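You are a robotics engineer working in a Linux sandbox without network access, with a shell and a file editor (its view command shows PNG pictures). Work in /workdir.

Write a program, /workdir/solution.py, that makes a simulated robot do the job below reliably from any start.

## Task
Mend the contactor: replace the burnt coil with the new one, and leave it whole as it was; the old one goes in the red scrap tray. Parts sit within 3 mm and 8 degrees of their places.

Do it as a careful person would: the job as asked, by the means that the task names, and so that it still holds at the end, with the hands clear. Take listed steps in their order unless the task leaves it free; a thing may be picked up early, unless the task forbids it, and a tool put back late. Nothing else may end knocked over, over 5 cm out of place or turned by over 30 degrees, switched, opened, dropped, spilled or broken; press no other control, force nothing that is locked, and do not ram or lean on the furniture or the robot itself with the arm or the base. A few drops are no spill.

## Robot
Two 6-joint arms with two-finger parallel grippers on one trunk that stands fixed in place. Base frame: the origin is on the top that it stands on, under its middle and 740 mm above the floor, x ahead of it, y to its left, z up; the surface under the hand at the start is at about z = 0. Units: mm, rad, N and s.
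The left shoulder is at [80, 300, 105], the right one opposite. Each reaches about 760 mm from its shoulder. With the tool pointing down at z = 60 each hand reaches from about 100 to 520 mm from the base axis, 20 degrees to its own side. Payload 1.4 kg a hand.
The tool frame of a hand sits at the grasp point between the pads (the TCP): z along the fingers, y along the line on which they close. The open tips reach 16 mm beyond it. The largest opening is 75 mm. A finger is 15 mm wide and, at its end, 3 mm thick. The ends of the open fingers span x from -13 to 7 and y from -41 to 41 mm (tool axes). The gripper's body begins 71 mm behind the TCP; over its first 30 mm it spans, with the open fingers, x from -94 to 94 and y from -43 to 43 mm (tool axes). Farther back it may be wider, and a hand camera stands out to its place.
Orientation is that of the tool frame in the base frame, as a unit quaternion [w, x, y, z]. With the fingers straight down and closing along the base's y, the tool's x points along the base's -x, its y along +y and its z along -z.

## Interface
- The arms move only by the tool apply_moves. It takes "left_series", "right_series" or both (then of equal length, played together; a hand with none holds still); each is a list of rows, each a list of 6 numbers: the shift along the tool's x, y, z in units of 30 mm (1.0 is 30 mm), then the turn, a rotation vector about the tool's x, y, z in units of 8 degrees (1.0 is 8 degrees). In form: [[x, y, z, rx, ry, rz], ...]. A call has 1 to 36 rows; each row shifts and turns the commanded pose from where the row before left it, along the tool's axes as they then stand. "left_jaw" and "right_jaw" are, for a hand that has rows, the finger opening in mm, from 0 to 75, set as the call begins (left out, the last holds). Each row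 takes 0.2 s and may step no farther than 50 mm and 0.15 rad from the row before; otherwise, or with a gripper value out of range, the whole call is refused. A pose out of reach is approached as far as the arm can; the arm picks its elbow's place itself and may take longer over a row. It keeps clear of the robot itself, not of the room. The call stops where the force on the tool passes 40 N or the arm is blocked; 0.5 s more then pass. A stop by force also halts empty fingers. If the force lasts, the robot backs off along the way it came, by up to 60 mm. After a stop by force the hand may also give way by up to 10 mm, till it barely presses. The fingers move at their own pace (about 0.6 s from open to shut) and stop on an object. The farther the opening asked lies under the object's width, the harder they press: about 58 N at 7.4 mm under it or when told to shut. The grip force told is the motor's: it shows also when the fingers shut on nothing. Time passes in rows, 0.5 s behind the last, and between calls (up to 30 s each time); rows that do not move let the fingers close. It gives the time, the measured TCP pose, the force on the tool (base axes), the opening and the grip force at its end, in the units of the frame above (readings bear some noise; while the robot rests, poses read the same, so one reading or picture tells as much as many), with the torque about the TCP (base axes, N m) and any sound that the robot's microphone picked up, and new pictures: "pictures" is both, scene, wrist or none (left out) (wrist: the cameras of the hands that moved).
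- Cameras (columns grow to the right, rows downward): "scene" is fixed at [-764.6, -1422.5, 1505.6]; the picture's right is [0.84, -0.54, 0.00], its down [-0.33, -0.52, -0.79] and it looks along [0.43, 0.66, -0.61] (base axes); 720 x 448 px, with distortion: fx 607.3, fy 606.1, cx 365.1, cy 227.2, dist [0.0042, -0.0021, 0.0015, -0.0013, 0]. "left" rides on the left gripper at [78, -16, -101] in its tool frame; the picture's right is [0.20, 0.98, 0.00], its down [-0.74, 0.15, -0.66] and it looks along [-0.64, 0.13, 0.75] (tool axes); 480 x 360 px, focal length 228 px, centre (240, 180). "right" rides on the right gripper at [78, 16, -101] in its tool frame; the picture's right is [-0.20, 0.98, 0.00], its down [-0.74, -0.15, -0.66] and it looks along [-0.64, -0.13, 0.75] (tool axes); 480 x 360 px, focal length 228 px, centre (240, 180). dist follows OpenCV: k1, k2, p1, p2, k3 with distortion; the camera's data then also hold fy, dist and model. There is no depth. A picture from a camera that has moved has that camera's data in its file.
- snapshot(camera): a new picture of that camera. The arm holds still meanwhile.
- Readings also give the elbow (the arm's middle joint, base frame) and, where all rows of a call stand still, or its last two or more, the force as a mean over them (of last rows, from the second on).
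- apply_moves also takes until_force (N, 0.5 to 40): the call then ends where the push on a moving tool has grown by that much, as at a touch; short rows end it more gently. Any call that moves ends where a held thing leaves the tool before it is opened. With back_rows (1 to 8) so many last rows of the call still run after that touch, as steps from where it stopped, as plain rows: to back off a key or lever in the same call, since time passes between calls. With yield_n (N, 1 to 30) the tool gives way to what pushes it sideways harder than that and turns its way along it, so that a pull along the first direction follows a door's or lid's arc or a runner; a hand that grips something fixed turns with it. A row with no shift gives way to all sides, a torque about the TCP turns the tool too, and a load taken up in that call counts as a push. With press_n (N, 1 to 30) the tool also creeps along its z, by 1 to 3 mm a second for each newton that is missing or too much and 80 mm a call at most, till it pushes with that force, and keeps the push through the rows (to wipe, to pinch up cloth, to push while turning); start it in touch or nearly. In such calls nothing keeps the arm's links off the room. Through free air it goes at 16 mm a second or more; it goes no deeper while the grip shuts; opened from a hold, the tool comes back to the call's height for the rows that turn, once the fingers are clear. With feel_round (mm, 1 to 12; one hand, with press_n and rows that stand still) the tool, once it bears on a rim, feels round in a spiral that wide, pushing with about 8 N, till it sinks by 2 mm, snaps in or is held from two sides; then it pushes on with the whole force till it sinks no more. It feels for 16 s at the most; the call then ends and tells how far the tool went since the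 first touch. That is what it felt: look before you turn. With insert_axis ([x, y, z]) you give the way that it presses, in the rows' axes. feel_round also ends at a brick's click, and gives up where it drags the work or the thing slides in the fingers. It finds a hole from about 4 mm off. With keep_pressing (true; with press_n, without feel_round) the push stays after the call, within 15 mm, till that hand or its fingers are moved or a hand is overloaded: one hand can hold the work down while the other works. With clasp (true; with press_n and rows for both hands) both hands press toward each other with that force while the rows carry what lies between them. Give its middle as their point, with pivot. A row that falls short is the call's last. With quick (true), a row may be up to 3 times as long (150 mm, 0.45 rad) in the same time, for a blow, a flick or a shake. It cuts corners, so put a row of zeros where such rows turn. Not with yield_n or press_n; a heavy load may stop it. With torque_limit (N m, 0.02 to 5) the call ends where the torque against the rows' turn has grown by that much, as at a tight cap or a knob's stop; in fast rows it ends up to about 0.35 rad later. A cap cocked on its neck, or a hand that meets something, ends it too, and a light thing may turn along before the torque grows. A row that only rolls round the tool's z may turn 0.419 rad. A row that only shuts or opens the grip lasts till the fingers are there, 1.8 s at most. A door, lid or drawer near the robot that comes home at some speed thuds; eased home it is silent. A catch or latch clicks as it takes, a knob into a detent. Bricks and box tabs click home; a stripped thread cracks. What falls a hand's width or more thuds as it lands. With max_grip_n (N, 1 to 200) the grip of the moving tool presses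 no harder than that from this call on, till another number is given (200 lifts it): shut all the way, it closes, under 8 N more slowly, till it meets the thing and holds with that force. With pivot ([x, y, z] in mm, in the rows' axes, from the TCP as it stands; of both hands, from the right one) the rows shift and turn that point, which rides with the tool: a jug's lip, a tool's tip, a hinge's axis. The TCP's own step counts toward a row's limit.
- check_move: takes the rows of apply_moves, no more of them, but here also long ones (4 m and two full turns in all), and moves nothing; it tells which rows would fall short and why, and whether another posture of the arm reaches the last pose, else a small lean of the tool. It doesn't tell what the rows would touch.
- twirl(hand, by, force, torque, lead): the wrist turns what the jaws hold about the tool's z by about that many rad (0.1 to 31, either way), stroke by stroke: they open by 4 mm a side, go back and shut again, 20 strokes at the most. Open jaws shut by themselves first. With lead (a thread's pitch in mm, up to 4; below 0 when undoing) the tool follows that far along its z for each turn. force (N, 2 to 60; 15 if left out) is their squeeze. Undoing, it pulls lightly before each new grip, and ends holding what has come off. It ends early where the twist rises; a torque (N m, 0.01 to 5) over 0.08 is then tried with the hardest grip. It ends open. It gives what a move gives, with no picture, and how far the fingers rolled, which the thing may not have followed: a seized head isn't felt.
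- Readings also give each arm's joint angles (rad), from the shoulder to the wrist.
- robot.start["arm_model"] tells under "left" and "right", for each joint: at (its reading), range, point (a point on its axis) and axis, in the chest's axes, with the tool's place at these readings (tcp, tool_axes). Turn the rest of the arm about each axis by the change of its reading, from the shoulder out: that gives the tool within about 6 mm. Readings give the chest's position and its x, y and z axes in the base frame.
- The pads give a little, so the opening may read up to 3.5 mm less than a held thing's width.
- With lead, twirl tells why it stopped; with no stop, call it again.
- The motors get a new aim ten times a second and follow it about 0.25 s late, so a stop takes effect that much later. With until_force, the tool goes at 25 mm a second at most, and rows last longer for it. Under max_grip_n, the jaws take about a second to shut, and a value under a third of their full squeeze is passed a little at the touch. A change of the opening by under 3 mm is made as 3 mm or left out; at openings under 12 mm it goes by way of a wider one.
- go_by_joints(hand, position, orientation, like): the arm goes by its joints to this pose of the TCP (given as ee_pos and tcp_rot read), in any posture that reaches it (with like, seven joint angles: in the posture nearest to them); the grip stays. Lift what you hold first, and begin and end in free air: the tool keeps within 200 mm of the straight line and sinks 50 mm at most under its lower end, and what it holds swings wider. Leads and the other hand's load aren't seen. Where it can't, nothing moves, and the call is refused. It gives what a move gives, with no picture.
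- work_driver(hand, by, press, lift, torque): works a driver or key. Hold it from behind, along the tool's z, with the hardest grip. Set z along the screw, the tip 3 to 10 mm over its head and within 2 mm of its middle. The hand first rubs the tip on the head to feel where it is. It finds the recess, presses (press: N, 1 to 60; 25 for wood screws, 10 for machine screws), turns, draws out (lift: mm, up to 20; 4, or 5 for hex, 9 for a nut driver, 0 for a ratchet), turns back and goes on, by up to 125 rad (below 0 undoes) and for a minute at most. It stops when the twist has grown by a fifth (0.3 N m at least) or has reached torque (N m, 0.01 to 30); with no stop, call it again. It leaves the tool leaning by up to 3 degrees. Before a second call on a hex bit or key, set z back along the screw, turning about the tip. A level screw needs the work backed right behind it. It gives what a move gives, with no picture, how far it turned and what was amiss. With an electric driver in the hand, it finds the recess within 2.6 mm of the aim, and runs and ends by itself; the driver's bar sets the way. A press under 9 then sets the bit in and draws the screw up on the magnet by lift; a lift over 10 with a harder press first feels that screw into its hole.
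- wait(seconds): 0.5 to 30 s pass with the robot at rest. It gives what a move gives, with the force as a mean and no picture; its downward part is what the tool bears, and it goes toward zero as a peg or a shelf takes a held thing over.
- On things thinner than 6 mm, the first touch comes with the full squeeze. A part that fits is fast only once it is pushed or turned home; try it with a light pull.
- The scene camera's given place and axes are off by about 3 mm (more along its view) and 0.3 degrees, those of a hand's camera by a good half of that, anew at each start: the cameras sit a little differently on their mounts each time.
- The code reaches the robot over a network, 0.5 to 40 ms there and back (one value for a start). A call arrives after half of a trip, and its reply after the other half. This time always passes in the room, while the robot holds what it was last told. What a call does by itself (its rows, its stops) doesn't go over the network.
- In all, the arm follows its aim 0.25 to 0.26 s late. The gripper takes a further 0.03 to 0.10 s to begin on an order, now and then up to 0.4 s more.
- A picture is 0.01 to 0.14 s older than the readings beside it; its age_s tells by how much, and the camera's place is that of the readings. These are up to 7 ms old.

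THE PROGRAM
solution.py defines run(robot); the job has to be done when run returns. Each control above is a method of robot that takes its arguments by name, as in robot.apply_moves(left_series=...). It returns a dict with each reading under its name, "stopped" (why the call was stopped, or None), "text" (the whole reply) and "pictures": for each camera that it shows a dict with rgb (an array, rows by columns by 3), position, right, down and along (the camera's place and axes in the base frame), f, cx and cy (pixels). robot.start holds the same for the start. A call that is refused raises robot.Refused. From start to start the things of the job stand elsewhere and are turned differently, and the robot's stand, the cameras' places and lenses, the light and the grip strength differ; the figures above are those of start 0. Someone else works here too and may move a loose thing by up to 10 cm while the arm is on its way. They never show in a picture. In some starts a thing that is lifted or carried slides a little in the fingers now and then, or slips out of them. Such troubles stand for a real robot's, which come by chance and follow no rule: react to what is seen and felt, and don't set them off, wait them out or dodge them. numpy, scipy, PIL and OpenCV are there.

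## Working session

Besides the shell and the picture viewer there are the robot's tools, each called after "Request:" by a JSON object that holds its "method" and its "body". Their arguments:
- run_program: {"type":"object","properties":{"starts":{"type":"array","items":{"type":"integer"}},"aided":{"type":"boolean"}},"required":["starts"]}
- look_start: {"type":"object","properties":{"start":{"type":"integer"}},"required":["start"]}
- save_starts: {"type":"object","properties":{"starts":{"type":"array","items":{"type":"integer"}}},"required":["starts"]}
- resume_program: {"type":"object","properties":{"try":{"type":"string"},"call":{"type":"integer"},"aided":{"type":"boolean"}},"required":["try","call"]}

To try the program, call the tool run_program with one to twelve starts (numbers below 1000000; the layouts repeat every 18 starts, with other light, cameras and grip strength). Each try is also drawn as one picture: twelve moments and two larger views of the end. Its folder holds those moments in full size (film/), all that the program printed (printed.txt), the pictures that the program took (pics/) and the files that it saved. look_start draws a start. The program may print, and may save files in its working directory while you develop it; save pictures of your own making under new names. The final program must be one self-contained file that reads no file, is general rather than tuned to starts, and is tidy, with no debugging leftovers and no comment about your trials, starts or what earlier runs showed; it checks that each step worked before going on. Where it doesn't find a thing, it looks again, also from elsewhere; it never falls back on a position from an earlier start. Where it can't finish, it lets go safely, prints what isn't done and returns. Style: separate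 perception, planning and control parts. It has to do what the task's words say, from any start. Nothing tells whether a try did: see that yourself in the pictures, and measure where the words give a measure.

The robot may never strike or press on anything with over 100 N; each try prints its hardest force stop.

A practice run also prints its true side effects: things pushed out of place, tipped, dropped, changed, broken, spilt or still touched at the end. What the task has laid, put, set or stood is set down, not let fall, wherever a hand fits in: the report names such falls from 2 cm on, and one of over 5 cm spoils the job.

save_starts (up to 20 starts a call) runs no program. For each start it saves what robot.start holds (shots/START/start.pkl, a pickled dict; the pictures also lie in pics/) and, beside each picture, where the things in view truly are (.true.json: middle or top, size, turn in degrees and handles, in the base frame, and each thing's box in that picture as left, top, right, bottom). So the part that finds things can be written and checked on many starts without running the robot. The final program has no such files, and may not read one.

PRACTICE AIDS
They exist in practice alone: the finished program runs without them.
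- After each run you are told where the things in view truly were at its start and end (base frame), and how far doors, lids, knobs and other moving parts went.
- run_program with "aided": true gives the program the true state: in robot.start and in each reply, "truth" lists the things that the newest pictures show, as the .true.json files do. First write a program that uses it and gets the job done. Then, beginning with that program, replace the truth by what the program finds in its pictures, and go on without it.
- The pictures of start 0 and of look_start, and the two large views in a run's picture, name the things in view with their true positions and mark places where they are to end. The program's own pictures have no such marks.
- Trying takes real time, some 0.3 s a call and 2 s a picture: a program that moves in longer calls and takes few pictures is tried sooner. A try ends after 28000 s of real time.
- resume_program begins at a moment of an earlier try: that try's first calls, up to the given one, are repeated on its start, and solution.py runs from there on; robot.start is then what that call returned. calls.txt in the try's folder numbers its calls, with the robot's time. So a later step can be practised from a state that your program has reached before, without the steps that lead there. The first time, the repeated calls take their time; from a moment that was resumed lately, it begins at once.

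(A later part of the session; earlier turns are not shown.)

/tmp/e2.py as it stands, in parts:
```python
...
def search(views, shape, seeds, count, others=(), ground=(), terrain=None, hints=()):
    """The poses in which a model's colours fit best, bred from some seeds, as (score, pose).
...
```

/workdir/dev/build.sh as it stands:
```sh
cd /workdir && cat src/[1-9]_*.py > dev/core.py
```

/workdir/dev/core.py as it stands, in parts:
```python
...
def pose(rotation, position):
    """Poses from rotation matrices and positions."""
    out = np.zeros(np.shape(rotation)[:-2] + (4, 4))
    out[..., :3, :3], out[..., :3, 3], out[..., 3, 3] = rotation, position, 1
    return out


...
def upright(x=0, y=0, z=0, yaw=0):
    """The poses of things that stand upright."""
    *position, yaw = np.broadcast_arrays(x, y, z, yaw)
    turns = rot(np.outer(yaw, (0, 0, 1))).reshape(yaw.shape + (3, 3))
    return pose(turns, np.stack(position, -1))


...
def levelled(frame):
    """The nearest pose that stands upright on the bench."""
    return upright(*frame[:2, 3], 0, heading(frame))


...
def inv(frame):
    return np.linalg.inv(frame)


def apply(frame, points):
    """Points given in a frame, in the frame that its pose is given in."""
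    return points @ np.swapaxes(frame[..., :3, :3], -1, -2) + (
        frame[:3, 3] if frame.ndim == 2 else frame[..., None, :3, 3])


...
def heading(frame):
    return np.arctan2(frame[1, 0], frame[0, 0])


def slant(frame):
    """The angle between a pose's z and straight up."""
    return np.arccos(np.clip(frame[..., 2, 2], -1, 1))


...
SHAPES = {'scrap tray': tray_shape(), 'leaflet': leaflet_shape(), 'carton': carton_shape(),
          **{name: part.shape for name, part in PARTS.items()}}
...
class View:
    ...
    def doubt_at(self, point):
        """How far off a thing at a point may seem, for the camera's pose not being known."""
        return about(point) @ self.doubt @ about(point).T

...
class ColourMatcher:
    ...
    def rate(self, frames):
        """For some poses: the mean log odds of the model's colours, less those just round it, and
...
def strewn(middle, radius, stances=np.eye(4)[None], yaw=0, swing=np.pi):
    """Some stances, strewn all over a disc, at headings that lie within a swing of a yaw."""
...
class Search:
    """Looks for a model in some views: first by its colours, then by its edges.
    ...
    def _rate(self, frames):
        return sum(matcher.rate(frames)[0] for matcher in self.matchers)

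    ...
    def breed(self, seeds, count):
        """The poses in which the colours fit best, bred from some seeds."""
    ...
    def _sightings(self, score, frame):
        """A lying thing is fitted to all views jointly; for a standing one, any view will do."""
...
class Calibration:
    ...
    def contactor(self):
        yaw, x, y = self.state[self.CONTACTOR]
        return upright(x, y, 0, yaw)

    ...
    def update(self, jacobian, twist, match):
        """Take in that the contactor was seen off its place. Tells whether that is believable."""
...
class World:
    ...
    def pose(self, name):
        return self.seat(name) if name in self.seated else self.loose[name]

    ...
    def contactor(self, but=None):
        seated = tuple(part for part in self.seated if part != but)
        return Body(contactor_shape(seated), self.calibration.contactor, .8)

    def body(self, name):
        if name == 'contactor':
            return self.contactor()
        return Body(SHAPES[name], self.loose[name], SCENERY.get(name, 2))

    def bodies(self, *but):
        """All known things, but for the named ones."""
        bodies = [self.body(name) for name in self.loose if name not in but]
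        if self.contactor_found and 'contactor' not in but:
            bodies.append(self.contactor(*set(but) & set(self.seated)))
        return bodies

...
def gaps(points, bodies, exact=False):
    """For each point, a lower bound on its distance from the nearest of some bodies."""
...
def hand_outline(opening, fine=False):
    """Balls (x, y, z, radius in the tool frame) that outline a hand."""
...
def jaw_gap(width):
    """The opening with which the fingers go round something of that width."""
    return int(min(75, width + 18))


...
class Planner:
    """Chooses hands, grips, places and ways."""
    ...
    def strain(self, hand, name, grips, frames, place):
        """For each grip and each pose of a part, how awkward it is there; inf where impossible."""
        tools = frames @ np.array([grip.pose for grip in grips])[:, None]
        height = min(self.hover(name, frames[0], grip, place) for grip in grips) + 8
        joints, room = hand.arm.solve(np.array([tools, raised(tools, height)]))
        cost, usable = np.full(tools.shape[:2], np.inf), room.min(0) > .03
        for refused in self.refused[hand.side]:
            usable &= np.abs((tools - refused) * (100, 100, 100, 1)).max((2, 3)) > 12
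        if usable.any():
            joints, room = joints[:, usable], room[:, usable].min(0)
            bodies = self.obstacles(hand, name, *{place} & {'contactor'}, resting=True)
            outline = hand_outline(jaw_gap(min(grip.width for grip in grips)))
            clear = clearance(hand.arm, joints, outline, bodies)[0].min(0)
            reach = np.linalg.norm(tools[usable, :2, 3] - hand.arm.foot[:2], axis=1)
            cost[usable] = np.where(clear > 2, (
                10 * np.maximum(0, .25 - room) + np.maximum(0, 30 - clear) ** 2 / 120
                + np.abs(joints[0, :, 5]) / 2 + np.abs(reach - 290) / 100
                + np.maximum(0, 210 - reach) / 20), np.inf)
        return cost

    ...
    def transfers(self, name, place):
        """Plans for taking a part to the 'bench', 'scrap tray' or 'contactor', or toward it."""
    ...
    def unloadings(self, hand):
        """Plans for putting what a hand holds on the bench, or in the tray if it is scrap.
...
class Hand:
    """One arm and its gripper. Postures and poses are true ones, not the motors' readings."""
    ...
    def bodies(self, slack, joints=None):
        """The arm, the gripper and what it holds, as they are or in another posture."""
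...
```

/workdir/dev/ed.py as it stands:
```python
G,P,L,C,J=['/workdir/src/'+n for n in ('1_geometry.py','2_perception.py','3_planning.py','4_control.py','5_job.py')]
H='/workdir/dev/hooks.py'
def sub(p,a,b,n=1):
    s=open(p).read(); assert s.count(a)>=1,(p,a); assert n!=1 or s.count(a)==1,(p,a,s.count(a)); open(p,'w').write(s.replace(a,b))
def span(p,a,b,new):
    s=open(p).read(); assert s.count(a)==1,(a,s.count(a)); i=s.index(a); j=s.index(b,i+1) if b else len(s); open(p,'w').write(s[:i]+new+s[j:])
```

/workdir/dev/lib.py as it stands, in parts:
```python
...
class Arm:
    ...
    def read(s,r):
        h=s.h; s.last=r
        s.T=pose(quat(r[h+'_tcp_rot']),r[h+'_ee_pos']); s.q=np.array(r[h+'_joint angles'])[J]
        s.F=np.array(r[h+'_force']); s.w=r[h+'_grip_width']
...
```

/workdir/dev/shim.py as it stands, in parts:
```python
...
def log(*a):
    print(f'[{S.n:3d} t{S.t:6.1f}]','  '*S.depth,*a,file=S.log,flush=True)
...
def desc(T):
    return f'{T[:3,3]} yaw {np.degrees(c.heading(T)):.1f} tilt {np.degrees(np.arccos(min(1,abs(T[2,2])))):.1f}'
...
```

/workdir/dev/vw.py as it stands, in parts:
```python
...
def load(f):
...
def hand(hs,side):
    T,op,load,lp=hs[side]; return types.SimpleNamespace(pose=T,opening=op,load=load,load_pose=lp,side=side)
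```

View /tmp/v.png

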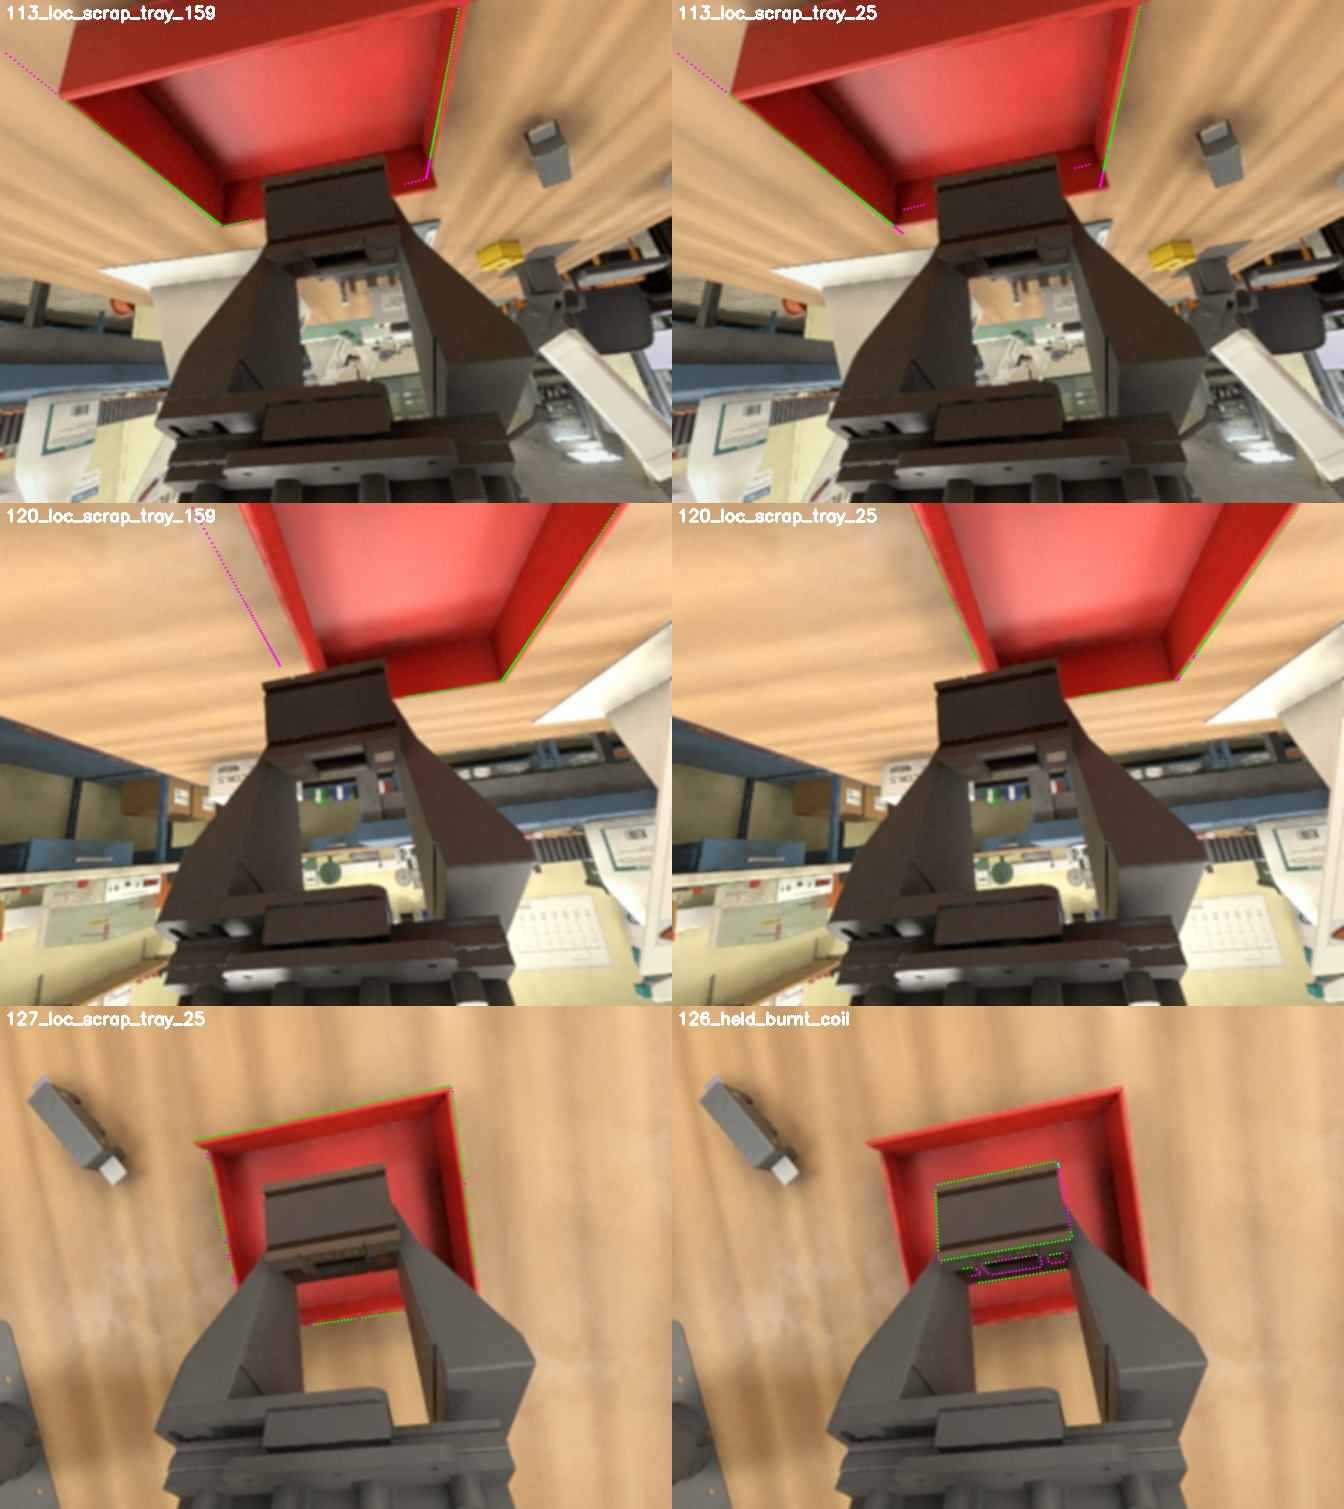

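```bash
cd /workdir/dev; cat trayck.py; cat vw.py; sed -n '/^def tray_shape/,/^def /p' ../src/1_geometry.py; sed -n '/^class Shape/,/^def polygon/p' ../src/1_geometry.py | head -130; grep -n "def in_place" -A8 ../src/*.py;  grep -n "def lie_alike" -A8 ../src/*.py; grep -n "def levelled" -A6 ../src/*.py
```

```text
import sys,glob,re,pickle,numpy as np,core as c,copy
from core import *
import vw
np.set_printoptions(precision=0,suppress=True,linewidth=200)
for d in sorted(glob.glob('/workdir/runs/'+sys.argv[1])):
    log=open(d+'/log.txt').read()
    for m in re.finditer(r'\[ *(\d+) t[^\n]*> check_tray (\w+)',log):
        n=int(m[1]); f=f'{d}/vw/{n:03d}_{m[2]}.pkl'
        v,w,hs,truth=vw.load(f); C=pickle.load(open(f,'rb'))['C']
        s=vw.load(d+'/vw/005_scene.pkl')[0]
        if 'red scrap tray' not in truth: continue
        t=truth['red scrap tray']; out=''
        for views in ([v],[s,v]):
            ww=pickle.loads(pickle.dumps(w)); e=Eyes(None,ww,{})
            ok=e.find_standing('scrap tray',views,ww.loose['scrap tray'][:3,3],25,160,least=3)
            T=inv(ww.calibration.contactor)@ww.loose['scrap tray']
            out+=f" | {ok} {apply(T,SHAPES['scrap tray'].centre)-apply(inv(C),np.array(t['centre']))} yaw {(np.degrees(heading(T)+heading(C))-t['yaw'])%180-90:.0f}"
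        print(d[-11:],n,out,flush=True)
"""load saved views"""
import sys,pickle,glob,types; sys.path.insert(0,'/workdir/dev')
import numpy as np, cv2, core as c
NAMES={'cover':'contactor cover','armature':'steel armature','scrap tray':'red scrap tray','leaflet':'contactor leaflet'}
def load(f):
    d=pickle.load(open(f,'rb')); pic=dict(d['pic']); pic['rgb']=cv2.imdecode(pic.pop('png'),1)
    bl=[]
    for planes,mats,T,slack,names in d['blockers']:
        sh=c.SHAPES[names[0]] if names else types.SimpleNamespace(planes=planes,materials=mats)
        bl.append(c.Body(sh,T,slack))
    v=c.View(pic,d['camera'],bl,d['doubt']); v.anchored=d['anchored']; v.side=f.split('_')[-1][:-4]
    w=d['world']
    for k,val in vars(c.World()).items():
        if not hasattr(w,k): setattr(w,k,val)
    return v,w,d['hands'],d['truth']
def hand(hs,side):
    T,op,load,lp=hs[side]; return types.SimpleNamespace(pose=T,opening=op,load=load,load_pose=lp,side=side)
def tray_shape():
    """A bin with a low front wall, which bears a label."""
    shape = Shape()
    shape.box('tray', -75, 75, -60, 60, 0, 3, 'foot')
    shape.box('tray', 73, 75, -60, 60, 3, 40, '')
    shape.box('tray', -75, -72, -60, 60, 3, 23.5, '')
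    shape.box('paper', -75.05, -74, -50, 50, 3, 19.5, '')
    shape.loop([(-75.05, y, z) for y, z in rectangle(-50, 50, 3, 19.5)])
    shape.line((-75, -60, 23.5), (-75, 60, 23.5))
    shape.line((75, -60, 40), (75, 60, 40))
    for y in (-60, 60):
        shape.box('tray', -75, 75, y - 2 * np.sign(y), y, 3, 40, '')
        shape.line((-75, y, 0), (-75, y, 40), (75, y, 40), (75, y, 0))
    return shape.finish(shape.solids[1:])


def carton_shape():
class Shape:
    """A thing as convex solids of known materials, and the edges that show on it."""

    def __init__(self):
        self.solids, self.materials, self.edges = [], [], []

    def solid(self, material, corners):
        self.solids.append(np.array(corners, float))
        self.materials.append(list(MATERIALS).index(material))

    def line(self, *points):
        self.edges += zip(points, points[1:])

    def loop(self, points):
        self.line(*points, points[0])

    def prism(self, material, outline, z0, z1, show='top sides foot'):
        low, high = ([(x, y, z) for x, y in outline] for z in (z0, z1))
        self.solid(material, low + high)
        if 'top' in show:
            self.loop(high)
        if 'foot' in show:
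            self.loop(low)
        if 'sides' in show:
            self.edges += zip(low, high)

    def box(self, material, x0, x1, y0, y1, z0, z1, show='top sides foot'):
        self.prism(material, rectangle(x0, x1, y0, y1), z0, z1, show)

    def patch(self, material, x0, x1, y0, y1, z):
        self.box(material, x0, x1, y0, y1, z - .5, z + .05, 'top')

    def rod(self, start, end, radius):
        along = np.subtract(end, start) / np.linalg.norm(np.subtract(end, start))
        ring = polygon(0, 0, radius, 8) @ np.linalg.svd(along[None])[2][1:]
        self.solid('black', np.r_[ring + start, ring + end])

    def include(self, other, height, with_edges):
        """Add another shape that sits at some height in this one."""
        self.solids += [solid + (0, 0, height) for solid in other.solids]
        self.materials += list(other.materials)
        if with_edges:
            self.edges += list(other.edges + (0, 0, height))

    def finish(self, bulk=None, mass_height=0, hollow=None):
        """Close the shape. Its bulk is the coarse outline that a hand keeps clear of."""
        self.edges = np.array(self.edges, float).reshape(-1, 2, 3)
        self.materials = np.array(self.materials)
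        self.planes = hull_planes(self.solids)
        self.corners = np.vstack(self.solids)
        self.low, self.high = self.corners.min(0), self.corners.max(0)
        self.centre, self.size = (self.low + self.high) / 2, (self.high - self.low).max()
        self.bulk = hull_planes(bulk or [cuboid(*np.c_[self.low, self.high].ravel())])
        self.mass_centre, self.hollow = np.array([0, 0, mass_height]), hollow
        return self

    @cached_property
    def skin(self):
        """Points all over a shape that is made of boxes."""
        points = []
        for solid in self.solids:
            low, high = solid.min(0), solid.max(0)
            filling = lattice(low, high, 3 + self.size / 16)
            points += list(filling[((filling == low) | (filling == high)).any(1)])
        points = np.unique(np.round(points, 1), axis=0)
        if self.hollow is not None:
            planes = hull_planes([self.hollow])[0]
            points = points[(points @ planes[:, :3].T + planes[:, 3]).max(1) > 0]
        return points

    def levels(self, frame):
        """The heights of its lowest and its highest point at a pose."""
        heights = apply(frame, self.corners)[:, 2]
        return heights.min(), heights.max()

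    def resting(self, turn):
        """The pose, turned so, in which it touches the bench with its middle over the origin."""
        frame = pose(turn, -turn @ self.centre)
        return raised(frame, -self.levels(frame)[0])

    def tipping(self, stance, axis):
        """How far it can be leaned from a stance about an axis, and still drop back gently."""
        angles = np.arange(0, 1.6, .03)
        ups = (rot(np.outer(angles, axis)) @ stance[:3, :3])[:, 2]
        heights = ((self.mass_centre - self.corners) @ ups.T).max(0)
        return angles[np.argmax((np.diff(heights, append=0) < 0) | (heights > heights[0] + 16))]

    @cached_property
    def stances(self):
        """The poses about the origin in which it rests firmly on the bench, upright first."""
        downs = np.unique((50 * hull_planes([self.corners])[0, :, :3]).round(), axis=0)
        turns = [Rotation.align_vectors((0, 0, -1), down)[0].as_matrix()
                 for down in sorted(downs, key=lambda down: down[2])]
        return [stance for stance in map(self.resting, turns) if min(
            self.tipping(stance, way * axis) for way in (-1, 1) for axis in np.eye(3)[:2]) > .05]

    @property
    def distinct_stances(self):
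        """Those stances that differ for a shape that looks the same turned half round."""
        return np.array([stance for stance in self.stances if stance[2, :2].sum() > -.1])

    def settled(self, frame, level):
        """The pose that it drops into from one in which it touches a level surface."""
        up = max((stance[2, :3] for stance in self.stances), key=lambda up: up @ frame[2, :3])
        turn = Rotation.align_vectors((0, 0, 1), frame[:3, :3] @ up)[0].as_rotvec()
        corners = apply(frame, self.corners)
        rest = twisted(frame, np.r_[turn, 0, 0, 0], corners[corners[:, 2].argmin()])
        return raised(rest, level - self.levels(rest)[0])


# Each model has its origin under its middle. The contactor's parts are long in x.

def cover_shape():
    shape = Shape()
    shape.box('grey', -50, 50, -29, 29, 0, 72.3)
    shape.box('shade', -46, 46, -26.3, 26.3, -.02, 1, 'foot')
    shape.box('black', -22, 22, -22.4, 22.4, 72.3, 88.1)
    for x, (y0, y1) in product((-50.05, 50.05), ((-24, -12), (-6, 6), (12, 24))):
        shape.box('black', .98 * x, x, y0, y1, 50, 64.2, '')
        shape.loop([(x, y, z) for y, z in rectangle(y0, y1, 50, 64.2)])
    hollow = np.r_[cuboid(-47, 47, -27, 27, -1, 1.1), cuboid(-20, 20, -20, 20, 0, 80)]
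    return shape.finish(mass_height=49, hollow=hollow)


def carrier_shape():
    shape = Shape()
    shape.box('red', -34, 34, -18, 18, 0, 18.6)
    shape.box('copper', -5, 5, -5, 5, 18.6, 38.5, 'top sides')
    for y in (-12, 0, 12):
        shape.box('copper', -31.2, 31.2, y - 3.6, y + 3.6, 18.6, 19.8, 'top')
../src/1_geometry.py:122:def in_place(first, second, distance):
../src/1_geometry.py-123-    """Whether two poses are over one spot, within a distance, and lengthwise the same way."""
../src/1_geometry.py-124-    return (np.linalg.norm((first - second)[:2, 3]) < distance
../src/1_geometry.py-125-            and abs(first[:3, 0] @ second[:3, 0]) > .97)
../src/1_geometry.py-126-
../src/1_geometry.py-127-
../src/1_geometry.py-128-def rectangle(x0, x1, y0, y1):
../src/1_geometry.py-129-    return [(x0, y0), (x1, y0), (x1, y1), (x0, y1)]
../src/1_geometry.py-130-
../src/1_geometry.py:117:def lie_alike(first, second):
../src/1_geometry.py-118-    """Whether two poses have the same side up, for a thing that is alike turned half round."""
../src/1_geometry.py-119-    return max(first[2, :3] @ (second[2, :3] * (way, way, 1)) for way in (-1, 1)) > .95
../src/1_geometry.py-120-
../src/1_geometry.py-121-
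../src/1_geometry.py-122-def in_place(first, second, distance):
../src/1_geometry.py-123-    """Whether two poses are over one spot, within a distance, and lengthwise the same way."""
../src/1_geometry.py-124-    return (np.linalg.norm((first - second)[:2, 3]) < distance
../src/1_geometry.py-125-            and abs(first[:3, 0] @ second[:3, 0]) > .97)
../src/1_geometry.py:66:def levelled(frame):
../src/1_geometry.py-67-    """The nearest pose that stands upright on the bench."""
../src/1_geometry.py-68-    return upright(*frame[:2, 3], 0, heading(frame))
../src/1_geometry.py-69-
../src/1_geometry.py-70-
../src/1_geometry.py-71-def backed(tool, distance):
../src/1_geometry.py-72-    """A tool pose drawn back in the plane of its fingers, as straight up as that allows."""
```

```bash
cd /workdir/dev; export OMP_NUM_THREADS=1 OPENBLAS_NUM_THREADS=1; cat > t.py <<'E'
import pickle,sys,numpy as np, core as c, vw
from core import *
np.set_printoptions(precision=1,suppress=True,linewidth=200)
d='/workdir/runs/'+sys.argv[1]; n=int(sys.argv[2]); side=sys.argv[3]
v,w,hs,truth=vw.load(f'{d}/vw/{n:03d}_{side}.pkl'); s=vw.load(f'{d}/vw/{n+1:03d}_scene.pkl')[0]
C=pickle.load(open(f'{d}/vw/{n:03d}_{side}.pkl','rb'))['C']
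t=truth['red scrap tray']; sh=SHAPES['scrap tray']
true=w.calibration.contactor@inv(C)@upright(*t['centre'][:2],0,np.radians(t['yaw']+90))
print('true',true[:3,3],np.degrees(heading(true)),'known',w.loose['scrap tray'][:3,3])
for view in (s,v): print('doubt',np.sqrt(np.diag(view.doubt_at(true[:3,3])))*[57,57,57,1,1,1])
S=Search([s,v],sh,w.bodies('scrap tray'))
def show(tag,f):
    print(tag,f[:3,3],np.degrees(heading(f)).round(),[m.rate(f[None])[:,0].round(2).tolist() for m in S.matchers],[(x.match.pose[:3,3],np.degrees(heading(x.match.pose)).round().item(),round(float(x.match.quality),2),int(x.match.support),round(float(x.merit),1)) for x in S._sightings(S._rate(f[None])[0],f)])
show('true',true); show('known',w.loose['scrap tray']); show('lev',levelled(w.loose['scrap tray']))
for r in (25,160):
    for f in S.breed(strewn(w.loose['scrap tray'][:3,3],r),7): show(r,f)
E
python t.py 032_start92 112 right; python t.py 032_start92 119 right; grep -n "check_tray" -A6 ../runs/032_start95/log.txt | cut -c1-220; grep -h "locate scrap" ../runs/032_*/log.txt | grep "r41" | cut -c1-220
```

```text
true [ 378.  -158.3    0. ] 1.448607685261467 known [ 362.8 -167.   -22. ]
doubt [0.2 0.2 0.2 2.6 2.3 2.2]
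doubt [0.6 0.8 0.5 4.7 3.3 2.1]
true [ 378.  -158.3    0. ] 1.0 [[0.13, 0.18], [1.05, 0.64]] [(array([ 373. , -161.9,   -0.3]), 0.0, 0.81, 40, 4.0), (array([ 375.9, -155.6,   -5.8]), 1.0, 0.42, 295, 3.4)]
known [ 362.8 -167.   -22. ] 3.0 [[0.01, 0.17], [1.31, 0.65]] [(array([ 366. , -165.1,  -21.9]), 0.0, 0.18, 40, 1.9), (array([ 365.7, -167.7,  -21.9]), 2.0, 0.38, 189, 3.3)]
lev [ 362.8 -167.     0. ] 3.0 [[0.09, 0.17], [1.05, 0.6]] [(array([ 372.4, -162.3,    0.2]), 0.0, 0.8, 40, 3.9), (array([ 368.8, -155.9,   -6. ]), 1.0, 0.46, 284, 3.6)]
25 [ 371.8 -174.8    0. ] 83.0 [[0.24, 0.16], [1.17, 0.59]] [(array([ 377.3, -177.3,    0.2]), 90.0, 0.5, 47, 3.2), (array([ 374. , -188.6,    5.7]), 92.0, 0.68, 226, 5.0)]
25 [ 360.4 -178.7    0. ] -8.0 [[0.2, 0.13], [1.21, 0.62]] [(array([ 372.1, -162.4,    0.5]), -0.0, 0.79, 40, 4.1), (array([ 371.1, -162.2,   -8.9]), 2.0, 0.47, 247, 3.9)]
25 [ 373.8 -160.1    0. ] 5.0 [[0.19, 0.18], [1.13, 0.64]] [(array([ 372.8, -162. ,   -0.2]), 0.0, 0.81, 40, 4.1), (array([ 371.3, -154.6,   -8.9]), 1.0, 0.6, 283, 4.6)]
25 [ 355.6 -171.4    0. ] -112.0 [[0.25, 0.18], [1.06, 0.57]] [(array([ 361.2, -175.7,    0.2]), -109.0, 0.26, 57, 2.3), (array([ 362.2, -172.1,    0.7]), -105.0, 0.1, 176, 1.8)]
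25 [ 371.8 -182.6    0. ] -77.0 [[0.1, 0.09], [1.2, 0.57]] [(array([ 367.5, -174.9,   -0.2]), -76.0, 0.16, 42, 1.9), (array([ 373.2, -176.3,    5.9]), -87.0, 0.53, 195, 4.0)]
25 [ 367.4 -152.3    0. ] -73.0 [[0.0, 0.28], [1.29, 0.62]] [(array([ 375. , -158.1,    0.1]), -75.0, 0.24, 50, 2.2), (array([ 372.9, -150. ,    5.3]), -88.0, 0.42, 265, 3.5)]
25 [ 376.3 -147.     0. ] 167.0 [[0.06, 0.25], [1.21, 0.69]] [(array([ 385.1, -162.8,    0.1]), 166.0, 0.35, 46, 2.5), (array([ 373.9, -149.6,   -1.7]), 173.0, 0.17, 302, 2.2)]
160 [ 369.8 -174.     0. ] 81.0 [[0.23, 0.16], [1.18, 0.58]] [(array([ 377.1, -177.3,    0.3]), 90.0, 0.5, 47, 3.2), (array([ 372.2, -192.5,    6.8]), 91.0, 0.58, 237, 4.5)]
160 [ 357.9 -170.1    0. ] -112.0 [[0.29, 0.18], [1.04, 0.57]] [(array([ 364.7, -174.6,    0.2]), -106.0, 0.29, 56, 2.5), (array([ 363.5, -172.4,   -0. ]), -102.0, 0.11, 178, 1.9)]
160 [ 370.6 -176.9    0. ] -84.0 [[0.1, 0.12], [1.21, 0.59]] [(array([ 376.6, -167.9,    0.2]), -90.0, 0.6, 46, 3.5), (array([ 373.4, -171.8,    5.6]), -88.0, 0.62, 192, 4.5)]
160 [ 376.5 -169.9    0. ] 173.0 [[0.17, 0.14], [1.12, 0.66]] [(array([ 391.6, -162.6,    0.6]), 180.0, 0.58, 40, 3.3), (array([ 381.9, -176. ,   -3.2]), -179.0, 0.6, 212, 4.4)]
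160 [ 363.8 -173.7    0. ] 21.0 [[0.06, 0.1], [1.2, 0.67]] [(array([ 362.3, -178.3,   -0.1]), 20.0, 0.16, 39, 1.8), (array([ 367.9, -156.7,   -5.2]), 2.0, 0.39, 280, 3.4)]
160 [ 370.1 -159.9    0. ] 118.0 [[0.03, 0.24], [1.05, 0.63]] [(array([ 365.2, -155.3,    0.1]), 118.0, 0.19, 54, 1.8), (array([ 373.2, -157.7,    0.8]), 118.0, 0.09, 351, 1.6)]
160 [ 364.9 -186.     0. ] -42.0 [[0.01, 0.16], [1.07, 0.63]] [(array([ 365.1, -182.7,    0.1]), -42.0, 0.16, 53, 1.7), (array([ 362.6, -183.8,    0.1]), -53.0, 0.16, 224, 1.9)]
true [ 377.1 -158.7    0. ] 1.3223404105113505 known [ 374.4 -201.6    6. ]
doubt [0.2 0.2 0.2 2.5 2.2 2.1]
doubt [0.4 0.6 0.6 4.  2.9 3.3]
true [ 377.1 -158.7    0. ] 1.0 [[0.08, 0.11], [0.83, 0.6]] [(array([ 372.5, -162.4,   -0.3]), -0.0, 0.75, 30, 3.2), (array([ 376.1, -156.9,   -9. ]), 1.0, 0.87, 160, 5.3)]
known [ 374.4 -201.6    6. ] 92.0 [[-0.3, 0.09], [0.05, 0.58]] [(array([ 373.4, -201.1,    6. ]), 91.0, 0.09, 36, 0.0), (array([ 369.5, -198.1,    5.2]), 98.0, 0.08, 269, 0.2)]
lev [ 374.4 -201.6    0. ] 92.0 [[-0.24, 0.08], [0.05, 0.62]] [(array([ 375.9, -199.4,    0.1]), 92.0, 0.12, 34, 0.2), (array([ 371.5, -191.3,    0.5]), 93.0, 0.14, 245, 0.6)]
25 [ 372.6 -168.6    0. ] -175.0 [[0.09, 0.08], [1.09, 0.59]] [(array([ 363.9, -161.2,   -0.2]), -174.0, 0.4, 39, 2.5), (array([ 383.6, -167.1,    1.7]), 180.0, 0.5, 161, 3.7)]
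25 [ 374.9 -173.2    0. ] 164.0 [[0.14, 0.08], [0.88, 0.61]] [(array([ 381.2, -172.7,    0.2]), 167.0, 0.31, 36, 2.0), (array([ 387.2, -164.6,   -2.5]), 171.0, 0.23, 138, 2.1)]
25 [ 362.6 -171.6    0. ] 83.0 [[0.19, 0.12], [0.77, 0.62]] [(array([ 372. , -180.3,    0.1]), 86.0, 0.3, 47, 2.1), (array([ 366.8, -181.7,    1.5]), 89.0, 0.42, 210, 3.2)]
25 [ 351.9 -158.7    0. ] -143.0 [[0.04, 0.15], [0.9, 0.6]] [(array([ 342. , -165.1,   -0.4]), -138.0, 0.2, 55, 1.7), (array([ 358.1, -155.6,    4.5]), -139.0, 0.07, 249, 1.3)]
25 [ 350.4 -169.4    0. ] -84.0 [[0.02, 0.13], [0.86, 0.57]] [(array([ 354.6, -171.4,    0.1]), -77.0, 0.35, 41, 2.1), (array([ 367.4, -169.1,    1.8]), -88.0, 0.37, 196, 2.8)]
25 [ 351. -164.    0.] -119.0 [[0.05, 0.14], [0.78, 0.6]] [(array([ 356.8, -170.3,    0.2]), -116.0, 0.25, 44, 1.7), (array([ 365. , -167.2,    1.9]), -93.0, 0.37, 160, 2.7)]
25 [ 340.9 -171.5    0. ] 124.0 [[0.01, 0.17], [0.76, 0.54]] [(array([ 334.2, -172.8,   -0.2]), 124.0, 0.24, 57, 1.7), (array([ 338.5, -167.3,   -0.7]), 126.0, 0.05, 201, 1.1)]
160 [ 375.  -159.7    0. ] -170.0 [[0.09, 0.12], [1.02, 0.61]] [(array([ 371.8, -162.9,   -0.3]), 179.0, 0.59, 36, 3.0), (array([ 384.6, -166.7,    1.3]), 180.0, 0.48, 164, 3.6)]
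160 [ 372.5 -169.2    0. ] 174.0 [[0.17, 0.12], [0.84, 0.59]] [(array([ 371.1, -164. ,    0. ]), 178.0, 0.56, 36, 2.8), (array([ 382.4, -168.3,    2. ]), 178.0, 0.42, 145, 3.1)]
160 [ 367.2 -165.8    0. ] 90.0 [[0.14, 0.13], [0.79, 0.6]] [(array([ 375.5, -168. ,    0.3]), 89.0, 0.35, 35, 2.1), (array([ 368.1, -163.4,    1.3]), 92.0, 0.19, 202, 1.9)]
160 [ 345.5 -171.     0. ] 11.0 [[-0.07, 0.13], [0.99, 0.53]] [(array([ 339.1, -165.4,   -0.1]), 11.0, 0.19, 43, 1.6), (array([ 353.2, -166.6,    1.4]), -0.0, 0.59, 185, 4.0)]
160 [ 356.  -158.4    0. ] -103.0 [[0.03, 0.15], [0.88, 0.59]] [(array([ 355.1, -169.2,   -0.1]), -93.0, 0.37, 43, 2.2), (array([ 368.1, -166.1,    0.7]), -93.0, 0.38, 161, 2.8)]
160 [ 348.7 -168.6    0. ] -157.0 [[-0.01, 0.08], [0.91, 0.56]] [(array([ 346.1, -167.9,   -0.1]), -160.0, 0.16, 39, 1.5), (array([ 349.3, -167.2,   -0.6]), -178.0, 0.3, 183, 2.4)]
160 [ 402.4 -146.5    0. ] -166.0 [[0.12, 0.1], [0.77, 0.71]] [(array([ 400.7, -150.4,   -0.1]), -168.0, 0.31, 27, 1.8), (array([ 406.7, -157.1,   -9.1]), -180.0, 0.42, 212, 3.1)]
290:[108 t 228.8]      > check_tray right
291-[108 t 228.8]        > look_at scrap tray right
292-[109 t 228.8]          snapshot scene
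293-[109 t 228.8]          view scene anchored=True q=0.67 n=323 innov [-0.22  0.05 -0.35] [-1.89  1.53  2.95] True mah 1/108 q0=0.67 C=[ 306.87 -154.29    0.  ] yaw 0.5 tilt 0.0
294-[109 t 228.8]          locate scrap tray standing r25 merit 6.8 score 2.58 q 0.83 n 173 [ 323.46 -429.45   -1.16] yaw 0.1 tilt 0.3 up [-0.01  0.    1.  ] ERR [-5.6 -5.3 -1.2] yaw -0.3 1.3s
295-[109 t 228.8]          locate scrap tray standing r159 merit 7.3 score 2.84 q 0.95 n 171 [ 323.58 -427.67   -1.26] yaw 0.3 tilt 0.2 up [-0.  0.  1.] ERR [-5.5 -3.5 -1.3] yaw -0.2 1.6s
296-[109 t 228.8]        TROUBLE Trouble('the scrap tray has been moved')
--
322:[115 t 247.2]      > check_tray right
323-[115 t 247.2]        > look_at scrap tray right
324-[116 t 247.2]          snapshot scene
325-[116 t 247.2]          view scene anchored=True q=0.66 n=323 innov [-0.16  0.03 -0.15] [-0.83  0.67  1.33] True mah 0/106 q0=0.67 C=[ 306.88 -154.25    0.  ] yaw 0.5 tilt 0.0
326-[116 t 247.2]          locate scrap tray standing r25 merit 6.5 score 2.54 q 0.75 n 243 [ 332.19 -424.75   -2.31] yaw -179.5 tilt 0.6 up [0.   0.01 1.  ] ERR [ 3.3 -0.5 -2.3] yaw 0.1 1.4s
327-[116 t 247.2]          locate scrap tray standing r159 merit 7.0 score 2.77 q 0.84 n 261 [ 322.23 -425.39   -1.23] yaw 0.5 tilt 1.4 up [-0.   -0.02  1.  ] ERR [-6.7 -0.8 -1.2] yaw 0.1 1.8s
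328-[116 t 247.2]      > go 4
[  5 t  10.3]    locate scrap tray standing r419 merit 3.7 score 1.35 q 0.55 n 77 [ 221.78 -474.78   -1.5 ] yaw 1.1 tilt 0.2 up [0. 0. 1.] ERR [ 8.3 -7.1 -1.5] yaw 1.7 3.0s
[  5 t  12.9]    locate scrap tray standing r419 merit 5.9 score 1.53 q 0.94 n 102 [ 210.   -371.73    0.11] yaw -0.4 tilt 0.1 up [-0. -0.  1.] ERR [-4.1 -2.6  0.1] yaw -0.2 3.6s
[  5 t  15.6]    locate scrap tray standing r419 merit 6.4 score 2.48 q 0.76 n 168 [ 417.51 -246.48   -5.09] yaw 44.5 tilt 0.4 up [-0.    0.01  1.  ] ERR [ 2.3 -1.9 -5.1] yaw 0.2 3.0s
[  5 t  11.5]    locate scrap tray standing r419 merit 6.7 score 4.07 q 0.79 n 229 [ 329.7  -223.05   -2.46] yaw 0.5 tilt 0.5 up [-0.   -0.01  1.  ] ERR [ 2.5 -3.5 -2.5] yaw -0.1 3.9s
[  5 t  11.9]    locate scrap tray standing r419 merit 6.3 score 2.12 q 0.79 n 220 [ 322.81 -220.15   -4.85] yaw -0.1 tilt 0.3 up [0. 0. 1.] ERR [-1.5  2.5 -4.8] yaw -0.1 4.1s
[  5 t  10.7]    locate scrap tray standing r419 merit 5.3 score 1.59 q 0.72 n 175 [ 362.8  -167.04  -21.98] yaw 2.6 tilt 4.0 up [-0.06 -0.03  1.  ] ERR [ -8.4   1.7 -22. ] yaw 2.3 2.7s
[  5 t  11.1]    locate scrap tray standing r419 merit 5.7 score 3.13 q 0.70 n 99 [ 332.91 -208.66  -13.8 ] yaw -0.3 tilt 0.6 up [-0.01 -0.01  1.  ] ERR [ 10.3  14.9 -13.8] yaw -0.2 3.5s
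[  5 t  10.9]    locate scrap tray standing r419 merit 6.7 score 2.70 q 0.89 n 107 [ 269.22 -368.19    2.65] yaw 0.3 tilt 0.9 up [-0.   -0.01  1.  ] ERR [-2.6  0.4  2.6] yaw -0.1 3.9s
[  5 t  12.1]    locate scrap tray standing r419 merit 5.7 score 1.49 q 0.88 n 114 [ 341.28 -436.42   -0.29] yaw 90.8 tilt 0.8 up [ 0.01 -0.    1.  ] ERR [ 12.9 -15.5  -0.3] yaw 0.4 4.2s
[  5 t  10.4]    locate scrap tray standing r419 merit 6.7 score 2.32 q 0.82 n 225 [ 322.7  -216.98   -4.79] yaw 0.7 tilt 0.2 up [-0.  0.  1.] ERR [-2.2  2.1 -4.8] yaw 0.9 2.8s
[  5 t  12.8]    locate scrap tray standing r419 merit 6.8 score 3.07 q 0.91 n 120 [ 222.23 -322.62   -5.95] yaw 0.3 tilt 0.7 up [-0.    0.01  1.  ] ERR [ 1.   0.7 -6. ] yaw -0.1 3.8s
[  5 t  16.4]    locate scrap tray standing r419 merit 6.3 score 3.61 q 0.71 n 240 [ 460.94 -283.04   -6.05] yaw 45.3 tilt 0.7 up [-0.01  0.01  1.  ] ERR [ 5.  -1.2 -6. ] yaw 0.4 3.2s
```

```bash
cd /workdir/dev; export OMP_NUM_THREADS=1 OPENBLAS_NUM_THREADS=1; cp core.py core_032.py; cat > t3.py <<'E'
import pickle,sys,time,re,glob,numpy as np, core as c
from shim import desc
np.set_printoptions(precision=1,suppress=True,linewidth=200)
def load(run,n):
    world,hands=pickle.load(open(f'{run}/st/{n}.pkl','rb')); H={}
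    for k,d in hands.items():
        h=c.Hand.__new__(c.Hand); vars(h).update(d); H[k]=h
    return world,H,c.Planner(world,H)
def gap(world,p):
    o=c.hand_outline(c.jaw_gap(p.grip.width),True); P=c.apply(p.target@p.grip.pose,o[:,:3])
    return (c.gaps(P,[world.body('scrap tray')._replace(slack=0)])-o[:,3]).min()
def show(world,plans,t0,k=1):
    for p in plans[:k]: print(f'   {time.process_time()-t0:.1f}s cost {p.cost:.1f} {p.hand.side} w{p.grip.width:.0f} tilt {np.degrees(np.pi-c.slant(p.grip.pose)):.0f} {p.place} {desc(c.inv(world.loose["scrap tray"])@p.target)} gap {gap(world,p):.0f}')
world,H,pl=load('/workdir/runs/032_start92',123); pl.unloadings(H['right']); t0=time.process_time(); show(world,pl.unloadings(H['right']),t0,5)
for run in sorted(glob.glob('/workdir/runs/'+sys.argv[1])):
    m=re.search(r'\[ *(\d+) t[^\n]*> bring burnt coil',open(run+'/log.txt').read())
    world,H,pl=load(run,int(m[1])); t0=time.process_time(); print(run[-11:],end=''); show(world,pl.transfers('burnt coil','scrap tray'),t0)
E
python t3.py '032_*'; python - <<'E'
from ed import *
sub(L,"""            outline = hand_outline(jaw_gap(min(grip.width for grip in grips)))
""","""            opening = jaw_gap(min(grip.width for grip in grips))
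            outline = hand_outline(opening, fine=place == 'scrap tray')
""")
E
sh build.sh; python t3.py '032_*'
```

```text
   0.3s cost 6.9 right w45 tilt 31 scrap tray [-0.  13.9 20.5] yaw -90.0 tilt 67.3 gap -1
   0.3s cost 6.9 right w45 tilt 31 scrap tray [-0.  0.  3.] yaw 90.0 tilt 0.0 gap 21
   0.3s cost 9.6 right w45 tilt 31 bench [-53.6 118.2   9. ] yaw 89.1 tilt 1.4 gap 24
   0.3s cost 10.6 right w45 tilt 31 bench [-145.9  -30.3    5.4] yaw -30.9 tilt 1.4 gap 34
32_start101   0.4s cost 6.9 right w46 tilt 5 scrap tray [ 0. -0.  3.] yaw -90.0 tilt 0.0 gap 20
032_start88   0.5s cost 5.0 right w46 tilt 15 scrap tray [0. 0. 3.] yaw -90.0 tilt 0.0 gap 22
032_start89   0.5s cost 1.5 right w46 tilt 15 scrap tray [-0.  0.  3.] yaw -90.0 tilt 0.0 gap 22
032_start90   0.4s cost 2.8 right w46 tilt 15 scrap tray [0. 0. 3.] yaw 90.0 tilt 0.0 gap 22
032_start91   0.4s cost 2.6 right w46 tilt 15 scrap tray [0. 0. 3.] yaw 90.0 tilt 0.0 gap 22
032_start92   0.4s cost 5.3 right w46 tilt 30 scrap tray [-0.  0.  3.] yaw 90.0 tilt 0.0 gap 20
032_start93   0.5s cost 2.5 right w46 tilt 15 scrap tray [-0.  0.  3.] yaw 90.0 tilt 0.0 gap 22
032_start94   0.5s cost 1.8 right w46 tilt 15 scrap tray [0. 0. 3.] yaw -90.0 tilt 0.0 gap 22
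032_start95   0.5s cost 0.7 right w46 tilt 15 scrap tray [0. 0. 3.] yaw -90.0 tilt 0.0 gap 22
032_start96   0.5s cost 2.8 right w46 tilt 15 scrap tray [0. 0. 3.] yaw 90.0 tilt 0.0 gap 22
032_start97   0.5s cost 4.8 right w46 tilt 15 scrap tray [0. 0. 3.] yaw -90.0 tilt 0.0 gap 22
032_start98   0.5s cost 1.7 right w46 tilt 15 scrap tray [0. 0. 3.] yaw -90.0 tilt 0.0 gap 22
   0.2s cost 7.2 right w45 tilt 31 scrap tray [-0.  0.  3.] yaw 90.0 tilt 0.0 gap 21
   0.2s cost 9.6 right w45 tilt 31 bench [-53.6 118.2   9. ] yaw 89.1 tilt 1.4 gap 24
   0.2s cost 10.6 right w45 tilt 31 bench [-145.9  -30.3    5.4] yaw -30.9 tilt 1.4 gap 34
32_start101   1.1s cost 7.8 right w46 tilt 10 scrap tray [ 0. -0.  3.] yaw -90.0 tilt 0.0 gap 23
032_start88   1.0s cost 5.8 right w46 tilt 15 scrap tray [0. 0. 3.] yaw -90.0 tilt 0.0 gap 22
032_start89   1.0s cost 2.4 right w46 tilt 15 scrap tray [-0.  0.  3.] yaw -90.0 tilt 0.0 gap 22
032_start90   1.0s cost 3.7 right w46 tilt 15 scrap tray [0. 0. 3.] yaw 90.0 tilt 0.0 gap 22
032_start91   1.0s cost 3.4 right w46 tilt 15 scrap tray [0. 0. 3.] yaw 90.0 tilt 0.0 gap 22
032_start92   1.0s cost 6.1 right w46 tilt 30 scrap tray [-0.  0.  3.] yaw 90.0 tilt 0.0 gap 20
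032_start93   1.4s cost 3.4 right w46 tilt 15 scrap tray [-0.  0.  3.] yaw 90.0 tilt 0.0 gap 22
032_start94   1.4s cost 2.7 right w46 tilt 15 scrap tray [0. 0. 3.] yaw -90.0 tilt 0.0 gap 22
032_start95   0.9s cost 1.6 right w46 tilt 15 scrap tray [0. 0. 3.] yaw -90.0 tilt 0.0 gap 22
032_start96   1.1s cost 3.7 right w46 tilt 15 scrap tray [0. 0. 3.] yaw 90.0 tilt 0.0 gap 22
032_start97   1.4s cost 5.7 right w46 tilt 15 scrap tray [0. 0. 3.] yaw -90.0 tilt 0.0 gap 22
032_start98   1.3s cost 2.5 right w46 tilt 15 scrap tray [0. 0. 3.] yaw -90.0 tilt 0.0 gap 22
```

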